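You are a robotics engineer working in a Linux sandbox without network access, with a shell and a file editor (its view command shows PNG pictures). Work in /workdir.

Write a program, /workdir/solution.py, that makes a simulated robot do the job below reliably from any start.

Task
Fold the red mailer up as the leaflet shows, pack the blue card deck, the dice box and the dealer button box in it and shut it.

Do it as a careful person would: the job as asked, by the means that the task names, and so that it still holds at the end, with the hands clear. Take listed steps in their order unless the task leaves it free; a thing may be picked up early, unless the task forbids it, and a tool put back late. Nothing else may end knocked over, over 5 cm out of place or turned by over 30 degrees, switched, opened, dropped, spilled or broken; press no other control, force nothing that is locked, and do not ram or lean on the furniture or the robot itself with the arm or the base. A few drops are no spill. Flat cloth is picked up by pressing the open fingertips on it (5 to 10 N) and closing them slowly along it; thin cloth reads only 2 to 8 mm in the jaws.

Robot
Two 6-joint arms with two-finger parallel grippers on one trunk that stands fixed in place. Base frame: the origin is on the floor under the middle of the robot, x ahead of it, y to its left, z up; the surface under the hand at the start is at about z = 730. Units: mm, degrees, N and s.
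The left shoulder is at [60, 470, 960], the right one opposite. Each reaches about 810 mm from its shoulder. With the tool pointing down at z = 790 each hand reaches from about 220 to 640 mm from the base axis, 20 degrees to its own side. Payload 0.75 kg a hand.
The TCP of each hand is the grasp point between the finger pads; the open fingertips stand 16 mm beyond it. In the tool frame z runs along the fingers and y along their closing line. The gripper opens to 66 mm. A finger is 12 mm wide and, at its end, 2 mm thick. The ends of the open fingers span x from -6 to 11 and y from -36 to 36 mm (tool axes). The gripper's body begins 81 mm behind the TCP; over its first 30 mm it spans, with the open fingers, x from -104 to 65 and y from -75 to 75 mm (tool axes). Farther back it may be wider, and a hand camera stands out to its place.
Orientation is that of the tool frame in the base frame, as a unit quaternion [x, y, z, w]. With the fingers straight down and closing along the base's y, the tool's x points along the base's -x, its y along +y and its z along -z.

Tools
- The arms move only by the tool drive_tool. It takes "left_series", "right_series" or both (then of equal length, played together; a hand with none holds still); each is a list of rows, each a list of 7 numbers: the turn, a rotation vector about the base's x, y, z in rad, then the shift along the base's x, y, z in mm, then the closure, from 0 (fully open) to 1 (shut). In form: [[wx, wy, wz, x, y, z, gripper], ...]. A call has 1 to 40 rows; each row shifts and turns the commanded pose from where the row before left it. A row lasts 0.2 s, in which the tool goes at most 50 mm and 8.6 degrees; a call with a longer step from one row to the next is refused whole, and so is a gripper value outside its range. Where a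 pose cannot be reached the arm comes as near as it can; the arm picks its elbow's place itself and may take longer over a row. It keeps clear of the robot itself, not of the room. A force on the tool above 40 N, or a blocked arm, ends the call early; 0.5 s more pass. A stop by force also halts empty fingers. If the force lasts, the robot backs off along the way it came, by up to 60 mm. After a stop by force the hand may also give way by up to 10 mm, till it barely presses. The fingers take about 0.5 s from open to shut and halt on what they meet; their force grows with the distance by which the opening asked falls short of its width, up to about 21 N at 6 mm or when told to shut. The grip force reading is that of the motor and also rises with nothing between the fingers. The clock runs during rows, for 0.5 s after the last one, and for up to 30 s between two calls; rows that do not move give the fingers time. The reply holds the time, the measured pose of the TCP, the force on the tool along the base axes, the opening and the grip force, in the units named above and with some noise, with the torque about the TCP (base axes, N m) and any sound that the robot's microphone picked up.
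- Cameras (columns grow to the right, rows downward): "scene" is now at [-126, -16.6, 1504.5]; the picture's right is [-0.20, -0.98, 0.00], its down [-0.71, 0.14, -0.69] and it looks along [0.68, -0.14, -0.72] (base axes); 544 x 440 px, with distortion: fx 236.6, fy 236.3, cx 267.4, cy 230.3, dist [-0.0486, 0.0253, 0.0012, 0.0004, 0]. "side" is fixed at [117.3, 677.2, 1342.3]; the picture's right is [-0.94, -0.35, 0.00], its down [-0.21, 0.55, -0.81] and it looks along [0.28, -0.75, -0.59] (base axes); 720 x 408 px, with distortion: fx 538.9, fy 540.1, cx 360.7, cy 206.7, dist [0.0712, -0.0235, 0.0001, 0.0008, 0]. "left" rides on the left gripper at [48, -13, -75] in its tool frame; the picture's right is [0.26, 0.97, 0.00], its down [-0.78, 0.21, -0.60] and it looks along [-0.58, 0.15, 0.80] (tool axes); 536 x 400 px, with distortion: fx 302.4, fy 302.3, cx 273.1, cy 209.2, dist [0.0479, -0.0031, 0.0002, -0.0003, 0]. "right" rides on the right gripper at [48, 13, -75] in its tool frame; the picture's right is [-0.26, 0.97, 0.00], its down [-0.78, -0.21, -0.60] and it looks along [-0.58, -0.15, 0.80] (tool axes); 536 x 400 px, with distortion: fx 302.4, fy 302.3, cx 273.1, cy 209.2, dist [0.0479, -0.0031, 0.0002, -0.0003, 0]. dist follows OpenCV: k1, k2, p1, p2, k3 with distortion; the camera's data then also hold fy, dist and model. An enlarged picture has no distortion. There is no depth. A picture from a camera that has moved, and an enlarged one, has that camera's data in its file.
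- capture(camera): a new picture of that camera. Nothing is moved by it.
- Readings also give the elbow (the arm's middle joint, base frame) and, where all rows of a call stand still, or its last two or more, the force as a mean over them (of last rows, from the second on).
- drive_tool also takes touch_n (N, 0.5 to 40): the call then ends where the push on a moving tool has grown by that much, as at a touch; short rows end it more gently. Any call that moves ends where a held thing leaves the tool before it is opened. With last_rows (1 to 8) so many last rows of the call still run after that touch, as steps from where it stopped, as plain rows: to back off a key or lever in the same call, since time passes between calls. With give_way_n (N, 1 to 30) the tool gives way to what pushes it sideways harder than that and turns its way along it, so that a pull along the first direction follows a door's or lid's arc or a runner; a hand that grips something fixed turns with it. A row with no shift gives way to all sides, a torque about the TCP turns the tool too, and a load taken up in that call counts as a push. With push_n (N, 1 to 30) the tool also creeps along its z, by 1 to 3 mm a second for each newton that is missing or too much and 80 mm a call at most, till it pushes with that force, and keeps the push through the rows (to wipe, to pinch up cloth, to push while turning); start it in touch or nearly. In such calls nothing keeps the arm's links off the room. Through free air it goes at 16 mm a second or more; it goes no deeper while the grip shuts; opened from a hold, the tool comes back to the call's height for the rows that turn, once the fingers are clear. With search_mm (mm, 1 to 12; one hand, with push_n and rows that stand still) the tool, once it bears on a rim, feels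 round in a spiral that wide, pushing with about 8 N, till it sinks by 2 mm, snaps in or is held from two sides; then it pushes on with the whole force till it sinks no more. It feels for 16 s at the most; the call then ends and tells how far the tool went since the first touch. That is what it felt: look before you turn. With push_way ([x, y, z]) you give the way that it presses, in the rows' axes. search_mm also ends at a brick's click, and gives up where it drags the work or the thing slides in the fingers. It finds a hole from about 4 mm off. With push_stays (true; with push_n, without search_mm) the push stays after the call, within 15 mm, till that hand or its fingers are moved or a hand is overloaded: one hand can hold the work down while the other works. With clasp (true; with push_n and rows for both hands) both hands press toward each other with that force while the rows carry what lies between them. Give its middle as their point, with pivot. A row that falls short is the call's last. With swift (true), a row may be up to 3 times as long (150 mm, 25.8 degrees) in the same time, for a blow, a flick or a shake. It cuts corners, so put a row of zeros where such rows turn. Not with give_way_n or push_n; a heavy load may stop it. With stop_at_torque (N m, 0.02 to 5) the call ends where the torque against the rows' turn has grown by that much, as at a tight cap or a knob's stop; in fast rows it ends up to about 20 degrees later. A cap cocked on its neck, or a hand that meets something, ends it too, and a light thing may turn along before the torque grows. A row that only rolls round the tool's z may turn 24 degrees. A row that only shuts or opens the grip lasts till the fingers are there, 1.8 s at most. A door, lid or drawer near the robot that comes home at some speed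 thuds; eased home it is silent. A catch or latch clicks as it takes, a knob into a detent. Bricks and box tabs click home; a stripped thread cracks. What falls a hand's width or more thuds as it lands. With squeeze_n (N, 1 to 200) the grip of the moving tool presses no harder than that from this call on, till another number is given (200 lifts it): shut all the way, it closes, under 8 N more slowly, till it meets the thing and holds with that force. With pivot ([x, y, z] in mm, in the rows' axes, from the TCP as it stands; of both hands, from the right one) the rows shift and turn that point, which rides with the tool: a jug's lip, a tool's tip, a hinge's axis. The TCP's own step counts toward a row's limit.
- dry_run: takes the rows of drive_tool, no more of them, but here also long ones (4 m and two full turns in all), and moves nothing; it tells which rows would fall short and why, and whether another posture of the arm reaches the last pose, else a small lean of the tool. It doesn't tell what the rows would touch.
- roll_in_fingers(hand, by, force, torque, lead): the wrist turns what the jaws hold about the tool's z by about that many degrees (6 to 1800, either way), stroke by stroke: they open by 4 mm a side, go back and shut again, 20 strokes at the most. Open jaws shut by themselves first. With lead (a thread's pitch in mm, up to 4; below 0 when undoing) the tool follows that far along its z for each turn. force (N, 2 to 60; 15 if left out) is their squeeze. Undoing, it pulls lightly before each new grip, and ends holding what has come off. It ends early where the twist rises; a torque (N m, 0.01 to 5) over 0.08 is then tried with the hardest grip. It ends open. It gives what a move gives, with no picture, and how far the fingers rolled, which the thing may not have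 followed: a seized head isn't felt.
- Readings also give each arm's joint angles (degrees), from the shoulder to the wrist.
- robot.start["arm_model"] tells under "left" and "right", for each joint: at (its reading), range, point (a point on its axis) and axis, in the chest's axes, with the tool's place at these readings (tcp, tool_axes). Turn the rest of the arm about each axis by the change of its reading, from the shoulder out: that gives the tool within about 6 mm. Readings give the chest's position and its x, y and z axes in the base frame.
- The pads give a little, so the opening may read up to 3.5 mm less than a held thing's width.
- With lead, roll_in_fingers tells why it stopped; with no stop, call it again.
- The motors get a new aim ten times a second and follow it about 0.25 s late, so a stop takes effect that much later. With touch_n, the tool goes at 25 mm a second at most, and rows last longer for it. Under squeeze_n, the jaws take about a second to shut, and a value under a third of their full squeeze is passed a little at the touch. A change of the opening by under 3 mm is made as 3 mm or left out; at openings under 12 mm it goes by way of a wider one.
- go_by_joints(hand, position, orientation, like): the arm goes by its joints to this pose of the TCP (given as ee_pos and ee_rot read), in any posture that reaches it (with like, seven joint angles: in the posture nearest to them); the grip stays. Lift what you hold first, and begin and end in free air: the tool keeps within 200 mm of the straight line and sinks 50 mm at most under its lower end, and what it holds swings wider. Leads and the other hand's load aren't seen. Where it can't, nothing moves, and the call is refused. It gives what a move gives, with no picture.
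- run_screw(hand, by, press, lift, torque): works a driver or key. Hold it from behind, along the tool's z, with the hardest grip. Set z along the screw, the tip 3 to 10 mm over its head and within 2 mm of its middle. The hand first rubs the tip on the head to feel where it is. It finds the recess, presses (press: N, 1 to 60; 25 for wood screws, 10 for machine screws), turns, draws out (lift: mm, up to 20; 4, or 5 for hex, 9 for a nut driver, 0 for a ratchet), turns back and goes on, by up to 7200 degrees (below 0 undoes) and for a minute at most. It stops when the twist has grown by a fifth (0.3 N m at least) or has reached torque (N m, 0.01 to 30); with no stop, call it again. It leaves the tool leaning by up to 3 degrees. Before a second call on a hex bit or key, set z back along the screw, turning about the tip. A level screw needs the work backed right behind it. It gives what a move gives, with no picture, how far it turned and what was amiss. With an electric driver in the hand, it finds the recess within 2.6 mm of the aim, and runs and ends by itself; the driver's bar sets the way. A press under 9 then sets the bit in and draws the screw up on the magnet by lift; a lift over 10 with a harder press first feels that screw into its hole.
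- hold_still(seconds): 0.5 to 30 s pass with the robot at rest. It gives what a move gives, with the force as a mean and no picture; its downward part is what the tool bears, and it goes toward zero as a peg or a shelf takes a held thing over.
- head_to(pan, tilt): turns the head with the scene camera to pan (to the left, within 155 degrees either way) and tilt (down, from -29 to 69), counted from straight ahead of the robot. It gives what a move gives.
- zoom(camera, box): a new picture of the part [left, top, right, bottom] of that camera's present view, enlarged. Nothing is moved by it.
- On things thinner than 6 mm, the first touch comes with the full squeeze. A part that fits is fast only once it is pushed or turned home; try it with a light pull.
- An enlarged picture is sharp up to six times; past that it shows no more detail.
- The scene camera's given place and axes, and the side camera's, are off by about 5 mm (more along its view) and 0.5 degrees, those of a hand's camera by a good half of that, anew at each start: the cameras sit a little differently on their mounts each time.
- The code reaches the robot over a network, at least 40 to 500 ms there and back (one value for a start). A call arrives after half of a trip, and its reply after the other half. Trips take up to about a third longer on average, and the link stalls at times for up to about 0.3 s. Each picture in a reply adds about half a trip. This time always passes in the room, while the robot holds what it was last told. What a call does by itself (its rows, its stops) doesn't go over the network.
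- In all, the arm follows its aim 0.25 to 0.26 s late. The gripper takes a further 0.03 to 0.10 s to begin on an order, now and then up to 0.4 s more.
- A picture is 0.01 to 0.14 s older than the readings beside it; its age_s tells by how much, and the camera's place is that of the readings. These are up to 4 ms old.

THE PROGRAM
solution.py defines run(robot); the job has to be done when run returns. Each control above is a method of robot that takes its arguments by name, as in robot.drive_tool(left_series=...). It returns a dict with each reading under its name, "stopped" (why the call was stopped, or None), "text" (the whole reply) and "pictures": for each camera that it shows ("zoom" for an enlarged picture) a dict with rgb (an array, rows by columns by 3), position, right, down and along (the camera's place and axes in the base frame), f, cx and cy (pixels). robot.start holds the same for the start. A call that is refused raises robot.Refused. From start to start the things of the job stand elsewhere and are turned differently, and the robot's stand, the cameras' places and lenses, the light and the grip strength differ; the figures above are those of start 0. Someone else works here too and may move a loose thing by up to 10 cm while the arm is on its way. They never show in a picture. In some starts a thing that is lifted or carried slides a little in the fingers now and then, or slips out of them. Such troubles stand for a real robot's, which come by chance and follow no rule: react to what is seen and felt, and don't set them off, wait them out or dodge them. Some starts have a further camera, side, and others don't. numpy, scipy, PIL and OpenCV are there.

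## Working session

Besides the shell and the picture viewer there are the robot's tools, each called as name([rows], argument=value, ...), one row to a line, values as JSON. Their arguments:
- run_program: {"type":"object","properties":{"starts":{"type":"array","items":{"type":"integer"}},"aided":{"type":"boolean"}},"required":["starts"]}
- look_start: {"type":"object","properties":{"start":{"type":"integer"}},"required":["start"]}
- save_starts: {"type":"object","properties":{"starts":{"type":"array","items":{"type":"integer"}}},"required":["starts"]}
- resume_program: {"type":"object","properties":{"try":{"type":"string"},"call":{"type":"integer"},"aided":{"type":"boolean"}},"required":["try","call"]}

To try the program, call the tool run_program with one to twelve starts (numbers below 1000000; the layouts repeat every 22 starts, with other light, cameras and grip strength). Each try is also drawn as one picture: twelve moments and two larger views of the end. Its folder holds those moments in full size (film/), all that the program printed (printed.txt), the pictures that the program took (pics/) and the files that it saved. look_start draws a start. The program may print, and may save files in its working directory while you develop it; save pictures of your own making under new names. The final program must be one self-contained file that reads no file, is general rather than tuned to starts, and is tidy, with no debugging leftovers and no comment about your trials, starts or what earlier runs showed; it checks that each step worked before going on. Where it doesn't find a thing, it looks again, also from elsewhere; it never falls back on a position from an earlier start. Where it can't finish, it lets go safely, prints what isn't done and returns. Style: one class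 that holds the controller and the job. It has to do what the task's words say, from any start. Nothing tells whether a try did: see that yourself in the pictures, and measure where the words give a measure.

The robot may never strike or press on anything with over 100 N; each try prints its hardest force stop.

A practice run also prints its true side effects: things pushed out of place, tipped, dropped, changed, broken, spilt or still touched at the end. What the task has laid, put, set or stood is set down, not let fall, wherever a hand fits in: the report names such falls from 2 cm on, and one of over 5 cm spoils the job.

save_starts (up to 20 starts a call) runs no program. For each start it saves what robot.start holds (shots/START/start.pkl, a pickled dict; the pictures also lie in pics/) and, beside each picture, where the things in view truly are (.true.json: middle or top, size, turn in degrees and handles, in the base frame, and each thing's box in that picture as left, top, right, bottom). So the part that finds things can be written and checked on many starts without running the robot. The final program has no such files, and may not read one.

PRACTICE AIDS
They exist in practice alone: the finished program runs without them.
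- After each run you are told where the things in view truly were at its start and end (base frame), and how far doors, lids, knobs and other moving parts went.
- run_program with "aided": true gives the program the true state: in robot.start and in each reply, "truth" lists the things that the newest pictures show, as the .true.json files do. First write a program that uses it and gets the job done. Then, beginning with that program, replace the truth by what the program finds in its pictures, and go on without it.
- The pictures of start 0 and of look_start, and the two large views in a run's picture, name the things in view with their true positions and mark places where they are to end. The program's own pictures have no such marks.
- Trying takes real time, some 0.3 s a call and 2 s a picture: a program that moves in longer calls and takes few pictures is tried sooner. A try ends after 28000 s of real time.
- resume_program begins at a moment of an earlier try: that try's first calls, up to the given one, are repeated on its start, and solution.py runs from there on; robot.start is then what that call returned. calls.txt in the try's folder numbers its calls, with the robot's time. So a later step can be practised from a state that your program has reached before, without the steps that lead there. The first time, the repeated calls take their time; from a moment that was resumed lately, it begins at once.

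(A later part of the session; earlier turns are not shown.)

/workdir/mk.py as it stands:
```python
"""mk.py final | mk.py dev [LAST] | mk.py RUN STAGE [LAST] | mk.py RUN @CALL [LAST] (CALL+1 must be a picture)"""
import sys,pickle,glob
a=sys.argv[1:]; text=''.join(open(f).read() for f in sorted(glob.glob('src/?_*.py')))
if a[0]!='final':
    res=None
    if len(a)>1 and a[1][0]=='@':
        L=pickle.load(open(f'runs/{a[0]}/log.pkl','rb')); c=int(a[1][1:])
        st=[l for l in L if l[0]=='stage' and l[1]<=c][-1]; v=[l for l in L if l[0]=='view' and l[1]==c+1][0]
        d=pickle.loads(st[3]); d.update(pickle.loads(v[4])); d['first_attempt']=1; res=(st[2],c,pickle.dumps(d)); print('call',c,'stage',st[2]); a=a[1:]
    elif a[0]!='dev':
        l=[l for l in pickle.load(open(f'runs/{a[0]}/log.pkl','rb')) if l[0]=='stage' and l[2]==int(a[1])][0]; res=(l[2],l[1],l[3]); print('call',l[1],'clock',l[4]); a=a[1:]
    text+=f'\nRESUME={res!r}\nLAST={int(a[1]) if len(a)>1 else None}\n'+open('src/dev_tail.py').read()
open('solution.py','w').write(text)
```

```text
truly, at the end (base frame, mm): red mailer middle [365.0, 6.0, 731.0], turned -92.0 degrees; blue card deck middle [364.0, 33.0, 742.0], turned 88.0 degrees; red mailer inside top [369.0, 6.0, 733.0], turned -92.0 degrees; dice box middle [363.0, -32.0, 742.0], turned 178.0 degrees; dealer button box middle [368.0, 36.0, 759.0], turned 179.0 degrees; red mailer left wall top middle [369.0, 101.0, 800.0], turned to 84.1 degrees (shut 90.0, open 0.0); red mailer left front ear middle [336.0, 103.0, 765.0], turned to 89.5 degrees (shut 90.0, open 0.0); red mailer right wall top middle [361.0, -89.0, 799.0], turned to 92.4 degrees (shut 90.0, open 0.0); red mailer left outer wall middle [369.0, 105.0, 766.0], turned to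 89.6 degrees (shut 90.0, open 0.0); red mailer left inner wall middle [369.0, 97.0, 767.0], turned to 95.3 degrees (shut 90.0, open 0.0); red mailer left lid wing middle [369.0, 91.0, 772.0], turned to 93.7 degrees (shut 90.0, open 0.0); red mailer right outer wall middle [360.0, -92.0, 766.0], turned to 89.6 degrees (shut 90.0, open 0.0); red mailer right front ear middle [328.0, -87.0, 765.0], turned to 89.5 degrees (shut 90.0, open 0.0); red mailer left back ear middle [401.0, 100.0, 764.0], turned to 89.5 degrees (shut 90.0, open 0.0); red mailer right inner wall middle [361.0, -85.0, 766.0], turned to 87.0 degrees (shut 90.0, open 0.0); red mailer right back ear middle [392.0, -90.0, 764.0], turned to 89.5 degrees (shut 90.0, open 0.0)
truly, parts that move: red mailer right back ear turns from 90 (shut) to 0 (open) degrees: 0 at the start, -21 to 158.2 on the way, 89.5 at the end; red mailer right lid wing turns from 90 (shut) to 0 (open) degrees: 0 at the start, 0 to 172 on the way, 99.9 at the end; red mailer right wall top turns from 90 (shut) to 0 (open) degrees: 0 at the start, -0.6 to 98.3 on the way, 92.4 at the end; red mailer right inner wall turns from 90 (shut) to 0 (open) degrees: 0 at the start, -0.1 to 110.9 on the way, 87 at the end; red mailer right outer wall turns from 90 (shut) to 0 (open) degrees: -0 at the start, -0.1 to 90.4 on the way, 89.6 at the end; red mailer back wall turns from 90 (shut) to 0 (open) degrees: -0 at the start, -0.1 to 144.9 on the way, 91.1 at the end; red mailer lid turns from 90 (shut) to 0 (open) degrees: -0 at the start, -33.6 to 91.2 on the way, 91.2 at the end; red mailer left front ear turns from 90 (shut) to 0 (open) degrees: -0 at the start, -71.1 to 165.6 on the way, 89.5 at the end
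The mailer is folded, packed and shut.

start 101: the program ran to its end; ended at 1078 s after 478 calls; force stops 0; side effects: none; picture: runs/076_start101/film.png
truly, at the start (base frame, mm): red mailer middle [256.0, 11.0, 731.0], turned -75.0 degrees; blue card deck middle [526.0, 313.0, 739.0], turned 139.0 degrees; red mailer inside top [260.0, 12.0, 733.0], turned -75.0 degrees; dice box middle [535.0, -213.0, 739.0], turned 64.0 degrees; dealer button box middle [489.0, -314.0, 738.0], turned 135.0 degrees; red mailer left back ear middle [314.0, 151.0, 731.0], turned to 0.0 degrees (shut 90.0, open 0.0); red mailer left lid wing middle [406.0, 166.0, 731.0], turned to 0.0 degrees (shut 90.0, open 0.0); red mailer left outer wall middle [223.0, 139.0, 731.0], turned to -0.0 degrees (shut 90.0, open 0.0); red mailer right wall top middle [299.0, -154.0, 731.0], turned to 0.0 degrees (shut 90.0, open 0.0); red mailer right inner wall middle [309.0, -189.0, 731.0], turned to 0.0 degrees (shut 90.0, open 0.0); red mailer back wall middle [346.0, 34.0, 731.0], turned to -0.0 degrees (shut 90.0, open 0.0); red mailer right outer wall middle [290.0, -118.0, 731.0], turned to -0.0 degrees (shut 90.0, open 0.0); red mailer left wall top middle [213.0, 175.0, 731.0], turned to 0.0 degrees (shut 90.0, open 0.0); red mailer lid middle [435.0, 57.0, 731.0], turned to -0.0 degrees (shut 90.0, open 0.0); red mailer left inner wall middle [204.0, 211.0, 731.0], turned to 0.0 degrees (shut 90.0, open 0.0); red mailer right back ear middle [376.0, -83.0, 731.0], turned to 0.0 degrees (shut 90.0, open 0.0)
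truly, at the end (base frame, mm): red mailer middle [369.0, 3.0, 731.0], turned -90.0 degrees; blue card deck middle [370.0, 31.0, 742.0], turned 89.0 degrees; red mailer inside top [373.0, 3.0, 733.0], turned -90.0 degrees; dice box middle [370.0, -35.0, 742.0], turned 0.0 degrees; dealer button box middle [369.0, 31.0, 759.0], turned 179.0 degrees; red mailer left wall top middle [370.0, 99.0, 799.0], turned to 93.0 degrees (shut 90.0, open 0.0); red mailer right wall top middle [369.0, -92.0, 799.0], turned to 92.4 degrees (shut 90.0, open 0.0); red mailer left front ear middle [337.0, 99.0, 765.0], turned to 89.5 degrees (shut 90.0, open 0.0); red mailer left outer wall middle [370.0, 102.0, 766.0], turned to 89.6 degrees (shut 90.0, open 0.0); red mailer left inner wall middle [370.0, 95.0, 766.0], turned to 86.4 degrees (shut 90.0, open 0.0); red mailer right front ear middle [336.0, -92.0, 765.0], turned to 89.5 degrees (shut 90.0, open 0.0); red mailer left lid wing middle [371.0, 89.0, 772.0], turned to 91.9 degrees (shut 90.0, open 0.0); red mailer right outer wall middle [369.0, -95.0, 766.0], turned to 89.6 degrees (shut 90.0, open 0.0); red mailer left back ear middle [402.0, 98.0, 764.0], turned to 89.5 degrees (shut 90.0, open 0.0); red mailer right inner wall middle [369.0, -88.0, 766.0], turned to 87.0 degrees (shut 90.0, open 0.0); red mailer right back ear middle [401.0, -92.0, 764.0], turned to 89.5 degrees (shut 90.0, open 0.0)
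truly, parts that move: red mailer left back ear turns from 90 (shut) to 0 (open) degrees: 0 at the start, -17.2 to 159.7 on the way, 89.5 at the end; red mailer left lid wing turns from 90 (shut) to 0 (open) degrees: 0 at the start, -0.2 to 172 on the way, 91.9 at the end; red mailer left outer wall turns from 90 (shut) to 0 (open) degrees: -0 at the start, -0.1 to 90.4 on the way, 89.6 at the end; red mailer right wall top turns from 90 (shut) to 0 (open) degrees: 0 at the start, -1.6 to 99.6 on the way, 92.4 at the end; red mailer right inner wall turns from 90 (shut) to 0 (open) degrees: 0 at the start, 0 to 110.1 on the way, 87 at the end; red mailer back wall turns from 90 (shut) to 0 (open) degrees: -0 at the start, -0.1 to 143.4 on the way, 91.1 at the end; red mailer right outer wall turns from 90 (shut) to 0 (open) degrees: -0 at the start, -0 to 90.4 on the way, 89.6 at the end; red mailer left wall top turns from 90 (shut) to 0 (open) degrees: 0 at the start, -1.3 to 99.9 on the way, 93 at the end
The mailer is folded, packed and shut.

start 103: the program ran to its end; ended at 1109 s after 459 calls; force stops 0; side effects: none; picture: runs/076_start103/film.png
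truly, at the start (base frame, mm): red mailer middle [300.0, 2.0, 731.0], turned -113.0 degrees; blue card deck middle [450.0, 235.0, 739.0], turned -122.0 degrees; red mailer inside top [304.0, 0.0, 733.0], turned -113.0 degrees; dice box middle [361.0, -277.0, 739.0], turned -62.0 degrees; dealer button box middle [531.0, -345.0, 738.0], turned -123.0 degrees; red mailer left outer wall middle [351.0, 124.0, 731.0], turned to -0.0 degrees (shut 90.0, open 0.0); red mailer left back ear middle [432.0, 78.0, 731.0], turned to 0.0 degrees (shut 90.0, open 0.0); red mailer back wall middle [386.0, -34.0, 731.0], turned to -0.0 degrees (shut 90.0, open 0.0); red mailer left wall top middle [366.0, 158.0, 731.0], turned to 0.0 degrees (shut 90.0, open 0.0); red mailer left front ear middle [262.0, 149.0, 731.0], turned to -0.0 degrees (shut 90.0, open 0.0); red mailer front wall middle [215.0, 37.0, 731.0], turned to 0.0 degrees (shut 90.0, open 0.0); red mailer left inner wall middle [380.0, 192.0, 731.0], turned to 0.0 degrees (shut 90.0, open 0.0); red mailer left lid wing middle [514.0, 34.0, 731.0], turned to 0.0 degrees (shut 90.0, open 0.0); red mailer lid middle [470.0, -70.0, 731.0], turned to -0.0 degrees (shut 90.0, open 0.0); red mailer right back ear middle [338.0, -146.0, 731.0], turned to 0.0 degrees (shut 90.0, open 0.0); red mailer right lid wing middle [427.0, -173.0, 731.0], turned to 0.0 degrees (shut 90.0, open 0.0)
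truly, at the end (base frame, mm): red mailer middle [360.0, 5.0, 731.0], turned -90.0 degrees; blue card deck middle [359.0, 32.0, 742.0], turned -90.0 degrees; red mailer inside top [364.0, 5.0, 733.0], turned -90.0 degrees; dice box middle [363.0, -30.0, 742.0], turned 0.0 degrees; dealer button box middle [363.0, 32.0, 759.0], turned -90.0 degrees; red mailer left wall top middle [361.0, 100.0, 799.0], turned to 93.3 degrees (shut 90.0, open 0.0); red mailer right wall top middle [360.0, -90.0, 799.0], turned to 91.8 degrees (shut 90.0, open 0.0); red mailer left front ear middle [328.0, 100.0, 764.0], turned to 89.5 degrees (shut 90.0, open 0.0); red mailer left outer wall middle [361.0, 104.0, 766.0], turned to 89.6 degrees (shut 90.0, open 0.0); red mailer right front ear middle [327.0, -90.0, 765.0], turned to 89.5 degrees (shut 90.0, open 0.0); red mailer right outer wall middle [360.0, -94.0, 766.0], turned to 89.6 degrees (shut 90.0, open 0.0); red mailer left inner wall middle [361.0, 96.0, 766.0], turned to 86.1 degrees (shut 90.0, open 0.0); red mailer left lid wing middle [362.0, 91.0, 772.0], turned to 92.8 degrees (shut 90.0, open 0.0); red mailer left back ear middle [393.0, 100.0, 764.0], turned to 89.5 degrees (shut 90.0, open 0.0); red mailer right inner wall middle [360.0, -86.0, 766.0], turned to 87.6 degrees (shut 90.0, open 0.0); red mailer right back ear middle [392.0, -90.0, 764.0], turned to 89.5 degrees (shut 90.0, open 0.0)
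truly, parts that move: red mailer left outer wall turns from 90 (shut) to 0 (open) degrees: -0 at the start, -0.1 to 90.4 on the way, 89.6 at the end; red mailer left back ear turns from 90 (shut) to 0 (open) degrees: 0 at the start, -21.8 to 159.7 on the way, 89.5 at the end; red mailer back wall turns from 90 (shut) to 0 (open) degrees: -0 at the start, -0.1 to 145.3 on the way, 91.1 at the end; red mailer left wall top turns from 90 (shut) to 0 (open) degrees: 0 at the start, -0.7 to 99.7 on the way, 93.3 at the end; red mailer left front ear turns from 90 (shut) to 0 (open) degrees: -0 at the start, -64.9 to 166.1 on the way, 89.5 at the end; red mailer front wall turns from 90 (shut) to 0 (open) degrees: 0 at the start, 0 to 157.3 on the way, 89.3 at the end; red mailer left inner wall turns from 90 (shut) to 0 (open) degrees: 0 at the start, -0.1 to 110.9 on the way, 86.1 at the end; red mailer left lid wing turns from 90 (shut) to 0 (open) degrees: 0 at the start, 0 to 172 on the way, 92.8 at the end
The mailer is folded, packed and shut.

start 105: the program ran to its end; ended at 1112 s after 492 calls; force stops 0; side effects: none; picture: runs/076_start105/film.png
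truly, at the start (base frame, mm): red mailer middle [306.0, -18.0, 731.0], turned -98.0 degrees; blue card deck middle [546.0, 266.0, 739.0], turned 8.0 degrees; red mailer inside top [310.0, -18.0, 733.0], turned -98.0 degrees; dice box middle [546.0, -264.0, 739.0], turned 163.0 degrees; dealer button box middle [442.0, -244.0, 738.0], turned 76.0 degrees; red mailer right back ear middle [381.0, -150.0, 731.0], turned to 0.0 degrees (shut 90.0, open 0.0); red mailer right wall top middle [284.0, -186.0, 731.0], turned to 0.0 degrees (shut 90.0, open 0.0); red mailer right outer wall middle [289.0, -149.0, 731.0], turned to -0.0 degrees (shut 90.0, open 0.0); red mailer right inner wall middle [279.0, -223.0, 731.0], turned to 0.0 degrees (shut 90.0, open 0.0); red mailer right lid wing middle [474.0, -154.0, 731.0], turned to 0.0 degrees (shut 90.0, open 0.0); red mailer left outer wall middle [324.0, 113.0, 731.0], turned to -0.0 degrees (shut 90.0, open 0.0); red mailer left wall top middle [329.0, 150.0, 731.0], turned to 0.0 degrees (shut 90.0, open 0.0); red mailer left inner wall middle [334.0, 187.0, 731.0], turned to 0.0 degrees (shut 90.0, open 0.0); red mailer back wall middle [399.0, -31.0, 731.0], turned to -0.0 degrees (shut 90.0, open 0.0); red mailer left back ear middle [414.0, 90.0, 731.0], turned to 0.0 degrees (shut 90.0, open 0.0); red mailer left front ear middle [232.0, 115.0, 731.0], turned to -0.0 degrees (shut 90.0, open 0.0)
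truly, at the end (base frame, mm): red mailer middle [364.0, -2.0, 731.0], turned -91.0 degrees; blue card deck middle [363.0, 23.0, 742.0], turned 89.0 degrees; red mailer inside top [368.0, -2.0, 733.0], turned -91.0 degrees; dice box middle [366.0, -39.0, 742.0], turned 180.0 degrees; dealer button box middle [367.0, 26.0, 759.0], turned 88.0 degrees; red mailer right wall top middle [362.0, -97.0, 800.0], turned to 85.6 degrees (shut 90.0, open 0.0); red mailer right front ear middle [329.0, -97.0, 765.0], turned to 89.5 degrees (shut 90.0, open 0.0); red mailer right outer wall middle [362.0, -101.0, 766.0], turned to 89.6 degrees (shut 90.0, open 0.0); red mailer left wall top middle [366.0, 93.0, 799.0], turned to 92.2 degrees (shut 90.0, open 0.0); red mailer right inner wall middle [362.0, -94.0, 767.0], turned to 93.8 degrees (shut 90.0, open 0.0); red mailer left front ear middle [333.0, 94.0, 765.0], turned to 89.5 degrees (shut 90.0, open 0.0); red mailer right lid wing middle [364.0, -85.0, 772.0], turned to 99.5 degrees (shut 90.0, open 0.0); red mailer right back ear middle [394.0, -98.0, 764.0], turned to 89.5 degrees (shut 90.0, open 0.0); red mailer left outer wall middle [366.0, 96.0, 766.0], turned to 89.6 degrees (shut 90.0, open 0.0); red mailer left inner wall middle [366.0, 89.0, 766.0], turned to 87.1 degrees (shut 90.0, open 0.0); red mailer left lid wing middle [367.0, 84.0, 772.0], turned to 92.1 degrees (shut 90.0, open 0.0)
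truly, parts that move: red mailer right back ear turns from 90 (shut) to 0 (open) degrees: 0 at the start, -19.1 to 159.2 on the way, 89.5 at the end; red mailer right wall top turns from 90 (shut) to 0 (open) degrees: 0 at the start, -1.2 to 99.6 on the way, 85.6 at the end; red mailer right outer wall turns from 90 (shut) to 0 (open) degrees: -0 at the start, -0 to 90.4 on the way, 89.6 at the end; red mailer right inner wall turns from 90 (shut) to 0 (open) degrees: 0 at the start, -0.2 to 111.1 on the way, 93.8 at the end; red mailer right lid wing turns from 90 (shut) to 0 (open) degrees: 0 at the start, 0 to 172 on the way, 99.5 at the end; red mailer left outer wall turns from 90 (shut) to 0 (open) degrees: -0 at the start, -0.1 to 90.4 on the way, 89.6 at the end; red mailer left wall top turns from 90 (shut) to 0 (open) degrees: 0 at the start, -1.3 to 99.9 on the way, 92.2 at the end; red mailer left inner wall turns from 90 (shut) to 0 (open) degrees: 0 at the start, -0.1 to 109.4 on the way, 87.1 at the end
The mailer is folded, packed and shut.

start 107: the program ran to its end; ended at 1061 s after 472 calls; force stops 0; side effects: none; picture: runs/076_start107/film.png
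truly, at the start (base frame, mm): red mailer middle [306.0, -38.0, 731.0], turned -110.0 degrees; blue card deck middle [499.0, 249.0, 739.0], turned 144.0 degrees; red mailer inside top [310.0, -40.0, 733.0], turned -110.0 degrees; dice box middle [516.0, -279.0, 739.0], turned 40.0 degrees; dealer button box middle [425.0, -334.0, 738.0], turned 93.0 degrees; red mailer right lid wing middle [441.0, -207.0, 731.0], turned to 0.0 degrees (shut 90.0, open 0.0); red mailer right back ear middle [351.0, -183.0, 731.0], turned to 0.0 degrees (shut 90.0, open 0.0); red mailer left outer wall middle [351.0, 86.0, 731.0], turned to -0.0 degrees (shut 90.0, open 0.0); red mailer left wall top middle [364.0, 122.0, 731.0], turned to 0.0 degrees (shut 90.0, open 0.0); red mailer left front ear middle [261.0, 107.0, 731.0], turned to -0.0 degrees (shut 90.0, open 0.0); red mailer left inner wall middle [376.0, 156.0, 731.0], turned to 0.0 degrees (shut 90.0, open 0.0); red mailer lid middle [479.0, -101.0, 731.0], turned to -0.0 degrees (shut 90.0, open 0.0); red mailer tuck flap middle [562.0, -131.0, 731.0], turned to -0.0 degrees (shut 90.0, open 0.0); red mailer left back ear middle [433.0, 45.0, 731.0], turned to 0.0 degrees (shut 90.0, open 0.0); red mailer back wall middle [394.0, -70.0, 731.0], turned to -0.0 degrees (shut 90.0, open 0.0); red mailer front wall middle [219.0, -7.0, 731.0], turned to 0.0 degrees (shut 90.0, open 0.0)
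truly, at the end (base frame, mm): red mailer middle [361.0, 3.0, 731.0], turned -90.0 degrees; blue card deck middle [362.0, 31.0, 742.0], turned 91.0 degrees; red mailer inside top [365.0, 3.0, 733.0], turned -90.0 degrees; dice box middle [360.0, -36.0, 742.0], turned 0.0 degrees; dealer button box middle [361.0, 31.0, 759.0], turned 90.0 degrees; red mailer left wall top middle [360.0, 99.0, 799.0], turned to 92.9 degrees (shut 90.0, open 0.0); red mailer right wall top middle [361.0, -92.0, 799.0], turned to 91.0 degrees (shut 90.0, open 0.0); red mailer left front ear middle [327.0, 98.0, 765.0], turned to 89.5 degrees (shut 90.0, open 0.0); red mailer left outer wall middle [360.0, 102.0, 766.0], turned to 89.6 degrees (shut 90.0, open 0.0); red mailer right front ear middle [328.0, -92.0, 765.0], turned to 89.5 degrees (shut 90.0, open 0.0); red mailer right outer wall middle [361.0, -95.0, 766.0], turned to 89.6 degrees (shut 90.0, open 0.0); red mailer left inner wall middle [360.0, 95.0, 766.0], turned to 86.5 degrees (shut 90.0, open 0.0); red mailer left lid wing middle [361.0, 89.0, 772.0], turned to 92.2 degrees (shut 90.0, open 0.0); red mailer right inner wall middle [361.0, -88.0, 766.0], turned to 88.4 degrees (shut 90.0, open 0.0); red mailer left back ear middle [392.0, 99.0, 764.0], turned to 89.5 degrees (shut 90.0, open 0.0); red mailer right lid wing middle [362.0, -80.0, 772.0], turned to 98.4 degrees (shut 90.0, open 0.0)
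truly, parts that move: red mailer right lid wing turns from 90 (shut) to 0 (open) degrees: 0 at the start, 0 to 172 on the way, 98.4 at the end; red mailer right back ear turns from 90 (shut) to 0 (open) degrees: 0 at the start, -23 to 159.1 on the way, 89.5 at the end; red mailer left outer wall turns from 90 (shut) to 0 (open) degrees: -0 at the start, -0.4 to 90.4 on the way, 89.6 at the end; red mailer left wall top turns from 90 (shut) to 0 (open) degrees: 0 at the start, -1.2 to 99.4 on the way, 92.9 at the end; red mailer left front ear turns from 90 (shut) to 0 (open) degrees: -0 at the start, -63.3 to 163.9 on the way, 89.5 at the end; red mailer left inner wall turns from 90 (shut) to 0 (open) degrees: 0 at the start, -0.1 to 110.7 on the way, 86.5 at the end; red mailer lid turns from 90 (shut) to 0 (open) degrees: -0 at the start, -33 to 91.2 on the way, 91.2 at the end; red mailer tuck flap turns from 90 (shut) to 0 (open) degrees: -0 at the start, -0 to 125.5 on the way, 88.4 at the end
The mailer is folded, packed and shut.

start 108: the program ran to its end; ended at 1232 s after 492 calls; force stops 0; side effects: none; picture: runs/076_start108/film.png
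truly, at the start (base frame, mm): red mailer middle [272.0, -11.0, 731.0], turned -86.0 degrees; blue card deck middle [454.0, 244.0, 739.0], turned 160.0 degrees; red mailer inside top [276.0, -11.0, 733.0], turned -86.0 degrees; dice box middle [560.0, -228.0, 739.0], turned -46.0 degrees; dealer button box middle [440.0, -202.0, 738.0], turned 30.0 degrees; red mailer right outer wall middle [281.0, -143.0, 731.0], turned to -0.0 degrees (shut 90.0, open 0.0); red mailer right back ear middle [372.0, -126.0, 731.0], turned to 0.0 degrees (shut 90.0, open 0.0); red mailer right wall top middle [284.0, -181.0, 731.0], turned to 0.0 degrees (shut 90.0, open 0.0); red mailer right inner wall middle [286.0, -217.0, 731.0], turned to 0.0 degrees (shut 90.0, open 0.0); red mailer right front ear middle [189.0, -138.0, 731.0], turned to -0.0 degrees (shut 90.0, open 0.0); red mailer back wall middle [365.0, -5.0, 731.0], turned to -0.0 degrees (shut 90.0, open 0.0); red mailer right lid wing middle [464.0, -111.0, 731.0], turned to 0.0 degrees (shut 90.0, open 0.0); red mailer front wall middle [180.0, -17.0, 731.0], turned to 0.0 degrees (shut 90.0, open 0.0); red mailer lid middle [456.0, 1.0, 731.0], turned to -0.0 degrees (shut 90.0, open 0.0); red mailer left outer wall middle [263.0, 121.0, 731.0], turned to -0.0 degrees (shut 90.0, open 0.0); red mailer left back ear middle [355.0, 116.0, 731.0], turned to 0.0 degrees (shut 90.0, open 0.0)
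truly, at the end (base frame, mm): red mailer middle [358.0, 15.0, 731.0], turned -91.0 degrees; blue card deck middle [363.0, 42.0, 742.0], turned 89.0 degrees; red mailer inside top [362.0, 15.0, 733.0], turned -91.0 degrees; dice box middle [357.0, -23.0, 742.0], turned -1.0 degrees; dealer button box middle [357.0, 44.0, 759.0], turned -1.0 degrees; red mailer left wall top middle [360.0, 110.0, 799.0], turned to 92.7 degrees (shut 90.0, open 0.0); red mailer left front ear middle [327.0, 111.0, 765.0], turned to 89.5 degrees (shut 90.0, open 0.0); red mailer left outer wall middle [360.0, 114.0, 766.0], turned to 89.6 degrees (shut 90.0, open 0.0); red mailer left inner wall middle [360.0, 107.0, 766.0], turned to 86.7 degrees (shut 90.0, open 0.0); red mailer right wall top middle [356.0, -80.0, 799.0], turned to 92.5 degrees (shut 90.0, open 0.0); red mailer left lid wing middle [361.0, 101.0, 772.0], turned to 92.7 degrees (shut 90.0, open 0.0); red mailer left back ear middle [392.0, 110.0, 764.0], turned to 89.5 degrees (shut 90.0, open 0.0); red mailer right outer wall middle [356.0, -83.0, 766.0], turned to 89.6 degrees (shut 90.0, open 0.0); red mailer right front ear middle [323.0, -79.0, 765.0], turned to 89.5 degrees (shut 90.0, open 0.0); red mailer right inner wall middle [356.0, -76.0, 766.0], turned to 86.8 degrees (shut 90.0, open 0.0); red mailer right back ear middle [388.0, -81.0, 764.0], turned to 89.5 degrees (shut 90.0, open 0.0)
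truly, parts that move: red mailer right outer wall turns from 90 (shut) to 0 (open) degrees: -0 at the start, -0 to 90.4 on the way, 89.6 at the end; red mailer right back ear turns from 90 (shut) to 0 (open) degrees: 0 at the start, -18.1 to 160.3 on the way, 89.5 at the end; red mailer right wall top turns from 90 (shut) to 0 (open) degrees: 0 at the start, -0.5 to 99.7 on the way, 92.5 at the end; red mailer right inner wall turns from 90 (shut) to 0 (open) degrees: 0 at the start, -0.2 to 109.9 on the way, 86.8 at the end; red mailer right front ear turns from 90 (shut) to 0 (open) degrees: -0 at the start, -66.7 to 166 on the way, 89.5 at the end; red mailer back wall turns from 90 (shut) to 0 (open) degrees: -0 at the start, -0.1 to 143.8 on the way, 91.1 at the end; red mailer right lid wing turns from 90 (shut) to 0 (open) degrees: 0 at the start, -0.3 to 172 on the way, 99.5 at the end; red mailer front wall turns from 90 (shut) to 0 (open) degrees: 0 at the start, 0 to 157.8 on the way, 89.2 at the end
The mailer is folded, packed and shut.

start 109: the program ran to its end; ended at 1045 s after 457 calls; force stops 0; side effects: none; picture: runs/076_start109/film.png
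truly, at the start (base frame, mm): red mailer middle [307.0, -73.0, 731.0], turned -113.0 degrees; blue card deck middle [485.0, 153.0, 739.0], turned -135.0 degrees; red mailer inside top [311.0, -75.0, 733.0], turned -113.0 degrees; dice box middle [560.0, -341.0, 739.0], turned 73.0 degrees; dealer button box middle [416.0, -405.0, 738.0], turned -39.0 degrees; red mailer right back ear middle [345.0, -220.0, 731.0], turned to 0.0 degrees (shut 90.0, open 0.0); red mailer right lid wing middle [434.0, -248.0, 731.0], turned to 0.0 degrees (shut 90.0, open 0.0); red mailer right inner wall middle [227.0, -264.0, 731.0], turned to 0.0 degrees (shut 90.0, open 0.0); red mailer left outer wall middle [358.0, 49.0, 731.0], turned to -0.0 degrees (shut 90.0, open 0.0); red mailer right wall top middle [242.0, -230.0, 731.0], turned to 0.0 degrees (shut 90.0, open 0.0); red mailer left wall top middle [372.0, 84.0, 731.0], turned to 0.0 degrees (shut 90.0, open 0.0); red mailer right outer wall middle [256.0, -195.0, 731.0], turned to -0.0 degrees (shut 90.0, open 0.0); red mailer left back ear middle [438.0, 4.0, 731.0], turned to 0.0 degrees (shut 90.0, open 0.0); red mailer left front ear middle [269.0, 74.0, 731.0], turned to -0.0 degrees (shut 90.0, open 0.0); red mailer left inner wall middle [386.0, 118.0, 731.0], turned to 0.0 degrees (shut 90.0, open 0.0); red mailer back wall middle [393.0, -109.0, 731.0], turned to -0.0 degrees (shut 90.0, open 0.0)
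truly, at the end (base frame, mm): red mailer middle [364.0, 7.0, 731.0], turned -91.0 degrees; blue card deck middle [364.0, 34.0, 742.0], turned -90.0 degrees; red mailer inside top [368.0, 7.0, 733.0], turned -91.0 degrees; dice box middle [365.0, -30.0, 742.0], turned -1.0 degrees; dealer button box middle [367.0, 35.0, 759.0], turned -1.0 degrees; red mailer left wall top middle [365.0, 102.0, 799.0], turned to 93.1 degrees (shut 90.0, open 0.0); red mailer left front ear middle [332.0, 102.0, 765.0], turned to 89.5 degrees (shut 90.0, open 0.0); red mailer left outer wall middle [365.0, 105.0, 766.0], turned to 89.6 degrees (shut 90.0, open 0.0); red mailer right wall top middle [363.0, -89.0, 800.0], turned to 89.0 degrees (shut 90.0, open 0.0); red mailer left inner wall middle [365.0, 98.0, 766.0], turned to 86.3 degrees (shut 90.0, open 0.0); red mailer left lid wing middle [366.0, 93.0, 772.0], turned to 91.9 degrees (shut 90.0, open 0.0); red mailer left back ear middle [397.0, 101.0, 764.0], turned to 89.5 degrees (shut 90.0, open 0.0); red mailer right front ear middle [330.0, -88.0, 765.0], turned to 89.5 degrees (shut 90.0, open 0.0); red mailer right outer wall middle [363.0, -92.0, 766.0], turned to 89.6 degrees (shut 90.0, open 0.0); red mailer right inner wall middle [364.0, -85.0, 766.0], turned to 90.4 degrees (shut 90.0, open 0.0); red mailer right back ear middle [395.0, -89.0, 764.0], turned to 89.5 degrees (shut 90.0, open 0.0)
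truly, parts that move: red mailer right back ear turns from 90 (shut) to 0 (open) degrees: 0 at the start, -18.8 to 159.2 on the way, 89.5 at the end; red mailer right lid wing turns from 90 (shut) to 0 (open) degrees: 0 at the start, -1 to 172 on the way, 99.9 at the end; red mailer right inner wall turns from 90 (shut) to 0 (open) degrees: 0 at the start, -0.1 to 110.8 on the way, 90.4 at the end; red mailer left outer wall turns from 90 (shut) to 0 (open) degrees: -0 at the start, -0.2 to 90.4 on the way, 89.6 at the end; red mailer right wall top turns from 90 (shut) to 0 (open) degrees: 0 at the start, -1 to 92.5 on the way, 89 at the end; red mailer left wall top turns from 90 (shut) to 0 (open) degrees: 0 at the start, -1 to 99.3 on the way, 93.1 at the end; red mailer right outer wall turns from 90 (shut) to 0 (open) degrees: -0 at the start, -0 to 90.4 on the way, 89.6 at the end; red mailer left back ear turns from 90 (shut) to 0 (open) degrees: 0 at the start, -18.8 to 160.2 on the way, 89.5 at the end
The mailer is folded, packed and shut.
```

```bash
cd /workdir; ls runs/076_start20/pics | tail -6; python - <<'E'
import glob,cv2,numpy as np
ims=[]
for st in (20,21,89,93,95,97,101,103,105,107,108,109):
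    d=f'runs/076_start{st}/pics/'
    z=cv2.imread(sorted(glob.glob(d+'*zoom*.png'))[-1]); r=cv2.imread(sorted(glob.glob(d+'*right.png'))[-1])
    z=cv2.resize(z,(300,243),interpolation=cv2.INTER_AREA); r=cv2.resize(r,(326,243),interpolation=cv2.INTER_AREA)
    im=np.hstack([z,r]); cv2.putText(im,str(st),(6,24),0,.8,(255,255,255),2); ims.append(im)
cv2.imwrite('/tmp/ends.png',np.vstack([np.hstack(ims[i:i+3]) for i in range(0,12,3)]))
E
```

```text
509_right.json
509_right.png
518_zoom.json
518_zoom.png
519_right.json
519_right.png
```

View /tmp/ends.png

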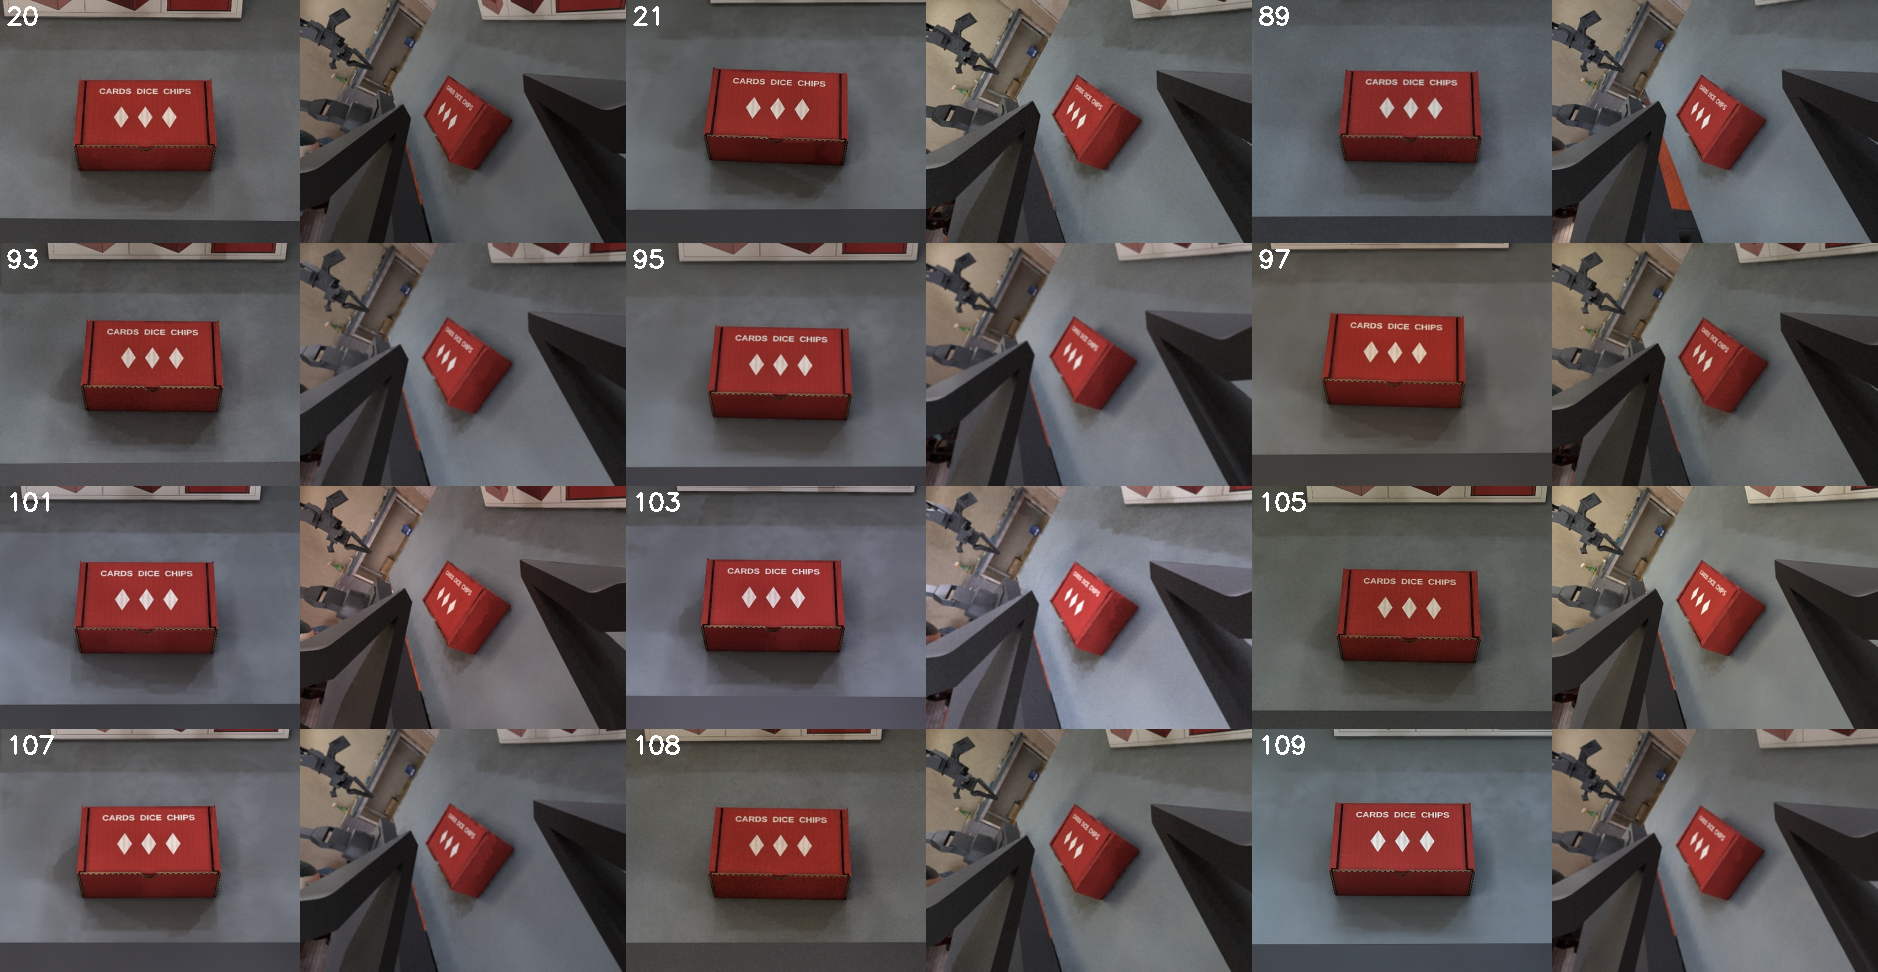

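```bash
cd /workdir && head -c 900 runs/076_start20/calls.txt; echo; for s in 20 21 89 93 95 97 101 103 105 107 108 109; do f=runs/076_start$s/calls.txt; echo "$s clicks $(grep -o click $f | wc -l) thud $(grep -c -i thud $f) held $(grep -c 'held thing' $f) reach $(grep -c 'out of reach' $f) refused $(grep -c -i refus $f)"; done; ls runs/076_start20/pics | head -30 | tr '\n' ' '; ls pics x | tr '\n' ' ' | head -c 1500
```

```text
1 1.3 s head_to
2 4.4 s drive_tool
3 4.8 s capture
4 5.4 s zoom
5 6.4 s zoom
6 12.0 s drive_tool
7 12.3 s capture
8 16.6 s drive_tool
9 17.0 s capture
10 19.9 s drive_tool
11 20.2 s capture
12 25.9 s drive_tool
13 26.2 s capture
14 29.7 s drive_tool
15 30.1 s capture
16 34.8 s drive_tool
17 35.1 s capture
18 39.0 s drive_tool
19 39.4 s capture
20 42.9 s drive_tool
21 48.1 s drive_tool
22 48.5 s capture
23 52.8 s drive_tool
24 53.2 s capture
25 56.0 s drive_tool
26 56.4 s capture
27 62.0 s drive_tool
28 62.4 s capture
29 65.9 s drive_tool
30 66.2 s capture
31 70.9 s drive_tool
32 71.3 s capture
33 75.1 s drive_tool
34 75.5 s capture
35 78.9 s drive_tool
36 79.3 s zoom
37 80.2 s zoom
38 88.2 s zoom
39 88.7 s zoom
40 92.9 s zoom
41 96.6 s zoom
42 104.3 s drive_tool
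43 104.7 s capture
44 106.7 s drive_tool
45 107.9 s drive_tool
46 109.3 s drive_tool
47 109.7 s capture
48 111.6 s drive_tool
4
20 clicks 0 thud 0 held 0 reach 0 refused 0
21 clicks 0 thud 0 held 0 reach 0 refused 0
89 clicks 0 thud 0 held 0 reach 0 refused 0
93 clicks 0 thud 0 held 0 reach 0 refused 0
95 clicks 0 thud 0 held 0 reach 0 refused 0
97 clicks 0 thud 0 held 0 reach 0 refused 0
101 clicks 0 thud 0 held 0 reach 0 refused 0
103 clicks 0 thud 0 held 0 reach 0 refused 0
105 clicks 0 thud 0 held 0 reach 0 refused 0
107 clicks 0 thud 0 held 0 reach 0 refused 0
108 clicks 0 thud 0 held 0 reach 0 refused 0
109 clicks 0 thud 0 held 0 reach 0 refused 0
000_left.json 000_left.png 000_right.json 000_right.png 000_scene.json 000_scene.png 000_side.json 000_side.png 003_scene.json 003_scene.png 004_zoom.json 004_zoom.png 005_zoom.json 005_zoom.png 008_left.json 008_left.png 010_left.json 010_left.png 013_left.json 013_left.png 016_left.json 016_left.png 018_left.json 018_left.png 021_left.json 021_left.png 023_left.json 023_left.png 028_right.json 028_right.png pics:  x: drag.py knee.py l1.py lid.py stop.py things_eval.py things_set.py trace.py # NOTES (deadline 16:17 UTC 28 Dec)
```

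```bash
cd /workdir && cat fin.py; grep -H "!!" runs/0{59,63,64,70,73}_*/say.txt | grep -v "073_start70" | grep -v "heard: click" | sed 's/runs.//; s/.say.txt//' | cut -c1-210 | head -60; ls -d runs/0{59,63,64,70,73}_* | wc -l
```

```text
"""fin.py RUNPREFIX : last true angles, attempts per stage, stops"""
from off import *
import re
for d in sorted(glob.glob(f'runs/{sys.argv[1]}_start*')):
    L=load(d[5:]); x=np.full(19,np.nan)
    for l in L:
        if l[0]=='move': x=np.where(np.isfinite(l[5]),l[5],x)
    st=[l[1] for l in L if l[0]=='stage']
    print(d[5:],'calls/stage',np.diff(st).tolist())
    if np.isfinite(x[0]): print('   ',' '.join(f'{n}={v:.0f}' for n,v in zip(SHORT,x[3:])))
    for t in open(d+'/say.txt'):
        if ('!!' in t and ('click' not in t or 'stopped' in t) and 'held thing' not in t) or 'Error' in t: print('   ',re.sub(' +',' ',t.strip())[:150])
059_start12:  !! 87 slide 948 ["right hand out of reach, approached as far as the arm can: row 5 (row 5: the arm would meet the robot's body; short by 5.0 mm and 1.0 degrees)"]
059_start12:  !! 331 bend_knee 1295 ['stopped in row 8 (left hand): the held thing left the tool; the commanded pose is now the measured one']
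059_start14:  !! 117 lift_edge 1030 ['stopped in row 13 (left hand): the force on the tool passed its limit at 40 N (the readings are from after the stop); the commanded pose is now the measured one']
059_start15:  !! 105 lift_edge 1030 ['stopped in row 13 (left hand): the force on the tool passed its limit at 40 N (the readings are from after the stop); the commanded pose is now the measured one']
059_start15:  !! 294 bend_knee 1295 ['stopped in row 8 (left hand): the held thing left the tool; the commanded pose is now the measured one']
059_start3:  !! 249 bend_knee 1296 ['stopped in row 13 (right hand): the held thing left the tool; the commanded pose is now the measured one']
059_start7:  !! 50 goto 572 ['stopped in row 11 (left hand): the held thing left the tool; the commanded pose is now the measured one']
059_start7:  !! 324 bend_knee 1296 ['stopped in row 13 (left hand): the held thing left the tool; the commanded pose is now the measured one']
059_start9:  !! 52 goto 572 ['stopped in row 14 (left hand): the held thing left the tool; the commanded pose is now the measured one']
063_start1:  !! 296 bend_knee 1295 ['stopped in row 8 (left hand): the held thing left the tool; the commanded pose is now the measured one']
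063_start16:  !! 231 bend_knee 1296 ['stopped in row 13 (right hand): the held thing left the tool; the commanded pose is now the measured one']
063_start16:  !! 232 move 553 ['stopped in row 7 (right hand): the held thing left the tool; the commanded pose is now the measured one']
063_start16:  !! 233 move 553 ['stopped in row 6 (right hand): the held thing left the tool; the commanded pose is now the measured one']
063_start16:  !! 434 tuck_in 1539 ['stopped in row 10 (right hand): the held thing left the tool; the commanded pose is now the measured one']
063_start17:  !! 248 bend_knee 1296 ['stopped in row 9 (right hand): the held thing left the tool; the commanded pose is now the measured one']
063_start18:  !! 113 lift_edge 1030 ['stopped in row 13 (left hand): the force on the tool passed its limit at 40 N (the readings are from after the stop); the commanded pose is now the measured one']
063_start18:  !! 204 push_ear 1183 ['stopped in row 27 (left hand): the force on the tool passed its limit at 40 N (the readings are from after the stop); the commanded pose is now the measured one']
063_start4:  !! 206 push_ear 1183 ['stopped in row 27 (left hand): the force on the tool passed its limit at 40 N (the readings are from after the stop); the commanded pose is now the measured one']
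063_start4:  !! 341 bend_knee 1295 ['stopped in row 8 (left hand): the held thing left the tool; the commanded pose is now the measured one']
064_start22:  !! 129 lift_edge 1032 ['stopped in row 13 (left hand): the force on the tool passed its limit at 40 N (the readings are from after the stop); the commanded pose is now the measured one']
064_start22:  !! 143 lift_edge 1032 ['stopped in row 13 (left hand): the force on the tool passed its limit at 40 N (the readings are from after the stop); the commanded pose is now the measured one']
064_start22:  !! 291 bend_knee 1300 ['stopped in row 11 (right hand): the held thing left the tool; the commanded pose is now the measured one']
064_start22:  !! 331 bend_knee 1300 ['stopped in row 12 (left hand): the held thing left the tool; the commanded pose is now the measured one']
064_start25:  !! 290 bend_knee 1300 ['stopped in row 13 (left hand): the held thing left the tool; the commanded pose is now the measured one']
064_start32:  !! 120 lift_edge 1032 ['stopped in row 13 (left hand): the force on the tool passed its limit at 40 N (the readings are from after the stop); the commanded pose is now the measured one']
064_start32:  !! 311 bend_knee 1299 ['stopped in row 8 (left hand): the held thing left the tool; the commanded pose is now the measured one']
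064_start32:  !! 469 tuck_in 1543 ['stopped in row 5 (right hand): the held thing left the tool; the commanded pose is now the measured one']
064_start34:  !! 89 slide 950 ["right hand out of reach, approached as far as the arm can: row 4 (row 4: the arm would meet the robot's body; short by 5.0 mm and 1.0 degrees)"]
064_start35:  !! 256 bend_knee 1300 ['stopped in row 12 (right hand): the held thing left the tool; the commanded pose is now the measured one']
070_start45:  !! 258 bend_knee 1303 ['stopped in row 11 (right hand): the held thing left the tool; the commanded pose is now the measured one']
070_start46:  !! 279 bend_knee 1303 ['stopped in row 13 (left hand): the held thing left the tool; the commanded pose is now the measured one']
070_start49:  !! 288 bend_knee 1302 ['stopped in row 8 (left hand): the held thing left the tool; the commanded pose is now the measured one']
070_start49:  !! 290 bend_knee 1303 ['stopped in row 12 (left hand): the held thing left the tool; the commanded pose is now the measured one']
070_start49:  !! 454 tuck_in 1573 ['stopped in row 10 (right hand): the held thing left the tool; the commanded pose is now the measured one']
070_start50:  !! 429 tuck_in 1573 ['stopped in row 6 (right hand): the held thing left the tool; the commanded pose is now the measured one']
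070_start50:  !! 435 press_lid 1592 ['stopped in row 5 (right hand): the held thing left the tool; the commanded pose is now the measured one']
070_start51:  !! 257 bend_knee 1303 ['stopped in row 12 (right hand): the held thing left the tool; the commanded pose is now the measured one']
070_start53:  !! 292 bend_knee 1302 ['stopped in row 8 (left hand): the held thing left the tool; the commanded pose is now the measured one']
070_start61:  !! 115 lift_edge 1038 ['stopped in row 18 (left hand): the force on the tool passed its limit at 40 N (the readings are from after the stop); the commanded pose is now the measured one']
070_start61:  !! 264 bend_knee 1303 ['stopped in row 13 (right hand): the held thing left the tool; the commanded pose is now the measured one']
070_start61:  !! 265 move 552 ['stopped in row 6 (right hand): the held thing left the tool; the commanded pose is now the measured one']
070_start61:  !! 266 move 552 ['stopped in row 6 (right hand): the held thing left the tool; the commanded pose is now the measured one']
070_start61:  !! 308 bend_knee 1302 ['stopped in row 8 (left hand): the held thing left the tool; the commanded pose is now the measured one']
070_start63:  !! 299 bend_knee 1303 ['stopped in row 11 (left hand): the held thing left the tool; the commanded pose is now the measured one']
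073_start68:  !! 436 tuck_in 1623 ['stopped in row 4 (right hand): the held thing left the tool; the commanded pose is now the measured one']
073_start74:  !! 115 lift_edge 1078 ['stopped in row 3 (left hand): the force on the tool passed its limit at 40 N (the readings are from after the stop); the commanded pose is now the measured one']
073_start76:  !! 211 lift_edge 1072 ['stopped in row 17 (left hand): the force on the tool passed its limit at 40 N (the readings are from after the stop); the commanded pose is now the measured one']
073_start76:  !! 291 bend_knee 1347 ['stopped in row 8 (left hand): the held thing left the tool; the commanded pose is now the measured one']
073_start77:  !! 283 bend_knee 1349 ['stopped in row 13 (left hand): the held thing left the tool; the commanded pose is now the measured one']
073_start77:  !! 284 move 577 ['stopped in row 7 (left hand): the held thing left the tool; the commanded pose is now the measured one']
073_start78:  !! 89 slide 988 ["right hand out of reach, approached as far as the arm can: row 6 (row 6: the arm would meet the robot's body; short by 5.0 mm and 1.0 degrees)"]
073_start84:  !! 291 bend_knee 1349 ['stopped in row 12 (left hand): the held thing left the tool; the commanded pose is now the measured one']
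073_start85:  !! 252 bend_knee 1349 ['stopped in row 9 (right hand): the held thing left the tool; the commanded pose is now the measured one']
073_start85:  !! 291 bend_knee 1349 ['stopped in row 12 (left hand): the held thing left the tool; the commanded pose is now the measured one']
50
```

```bash
cd /workdir && python mk.py dev
```

```text
(no output)
```

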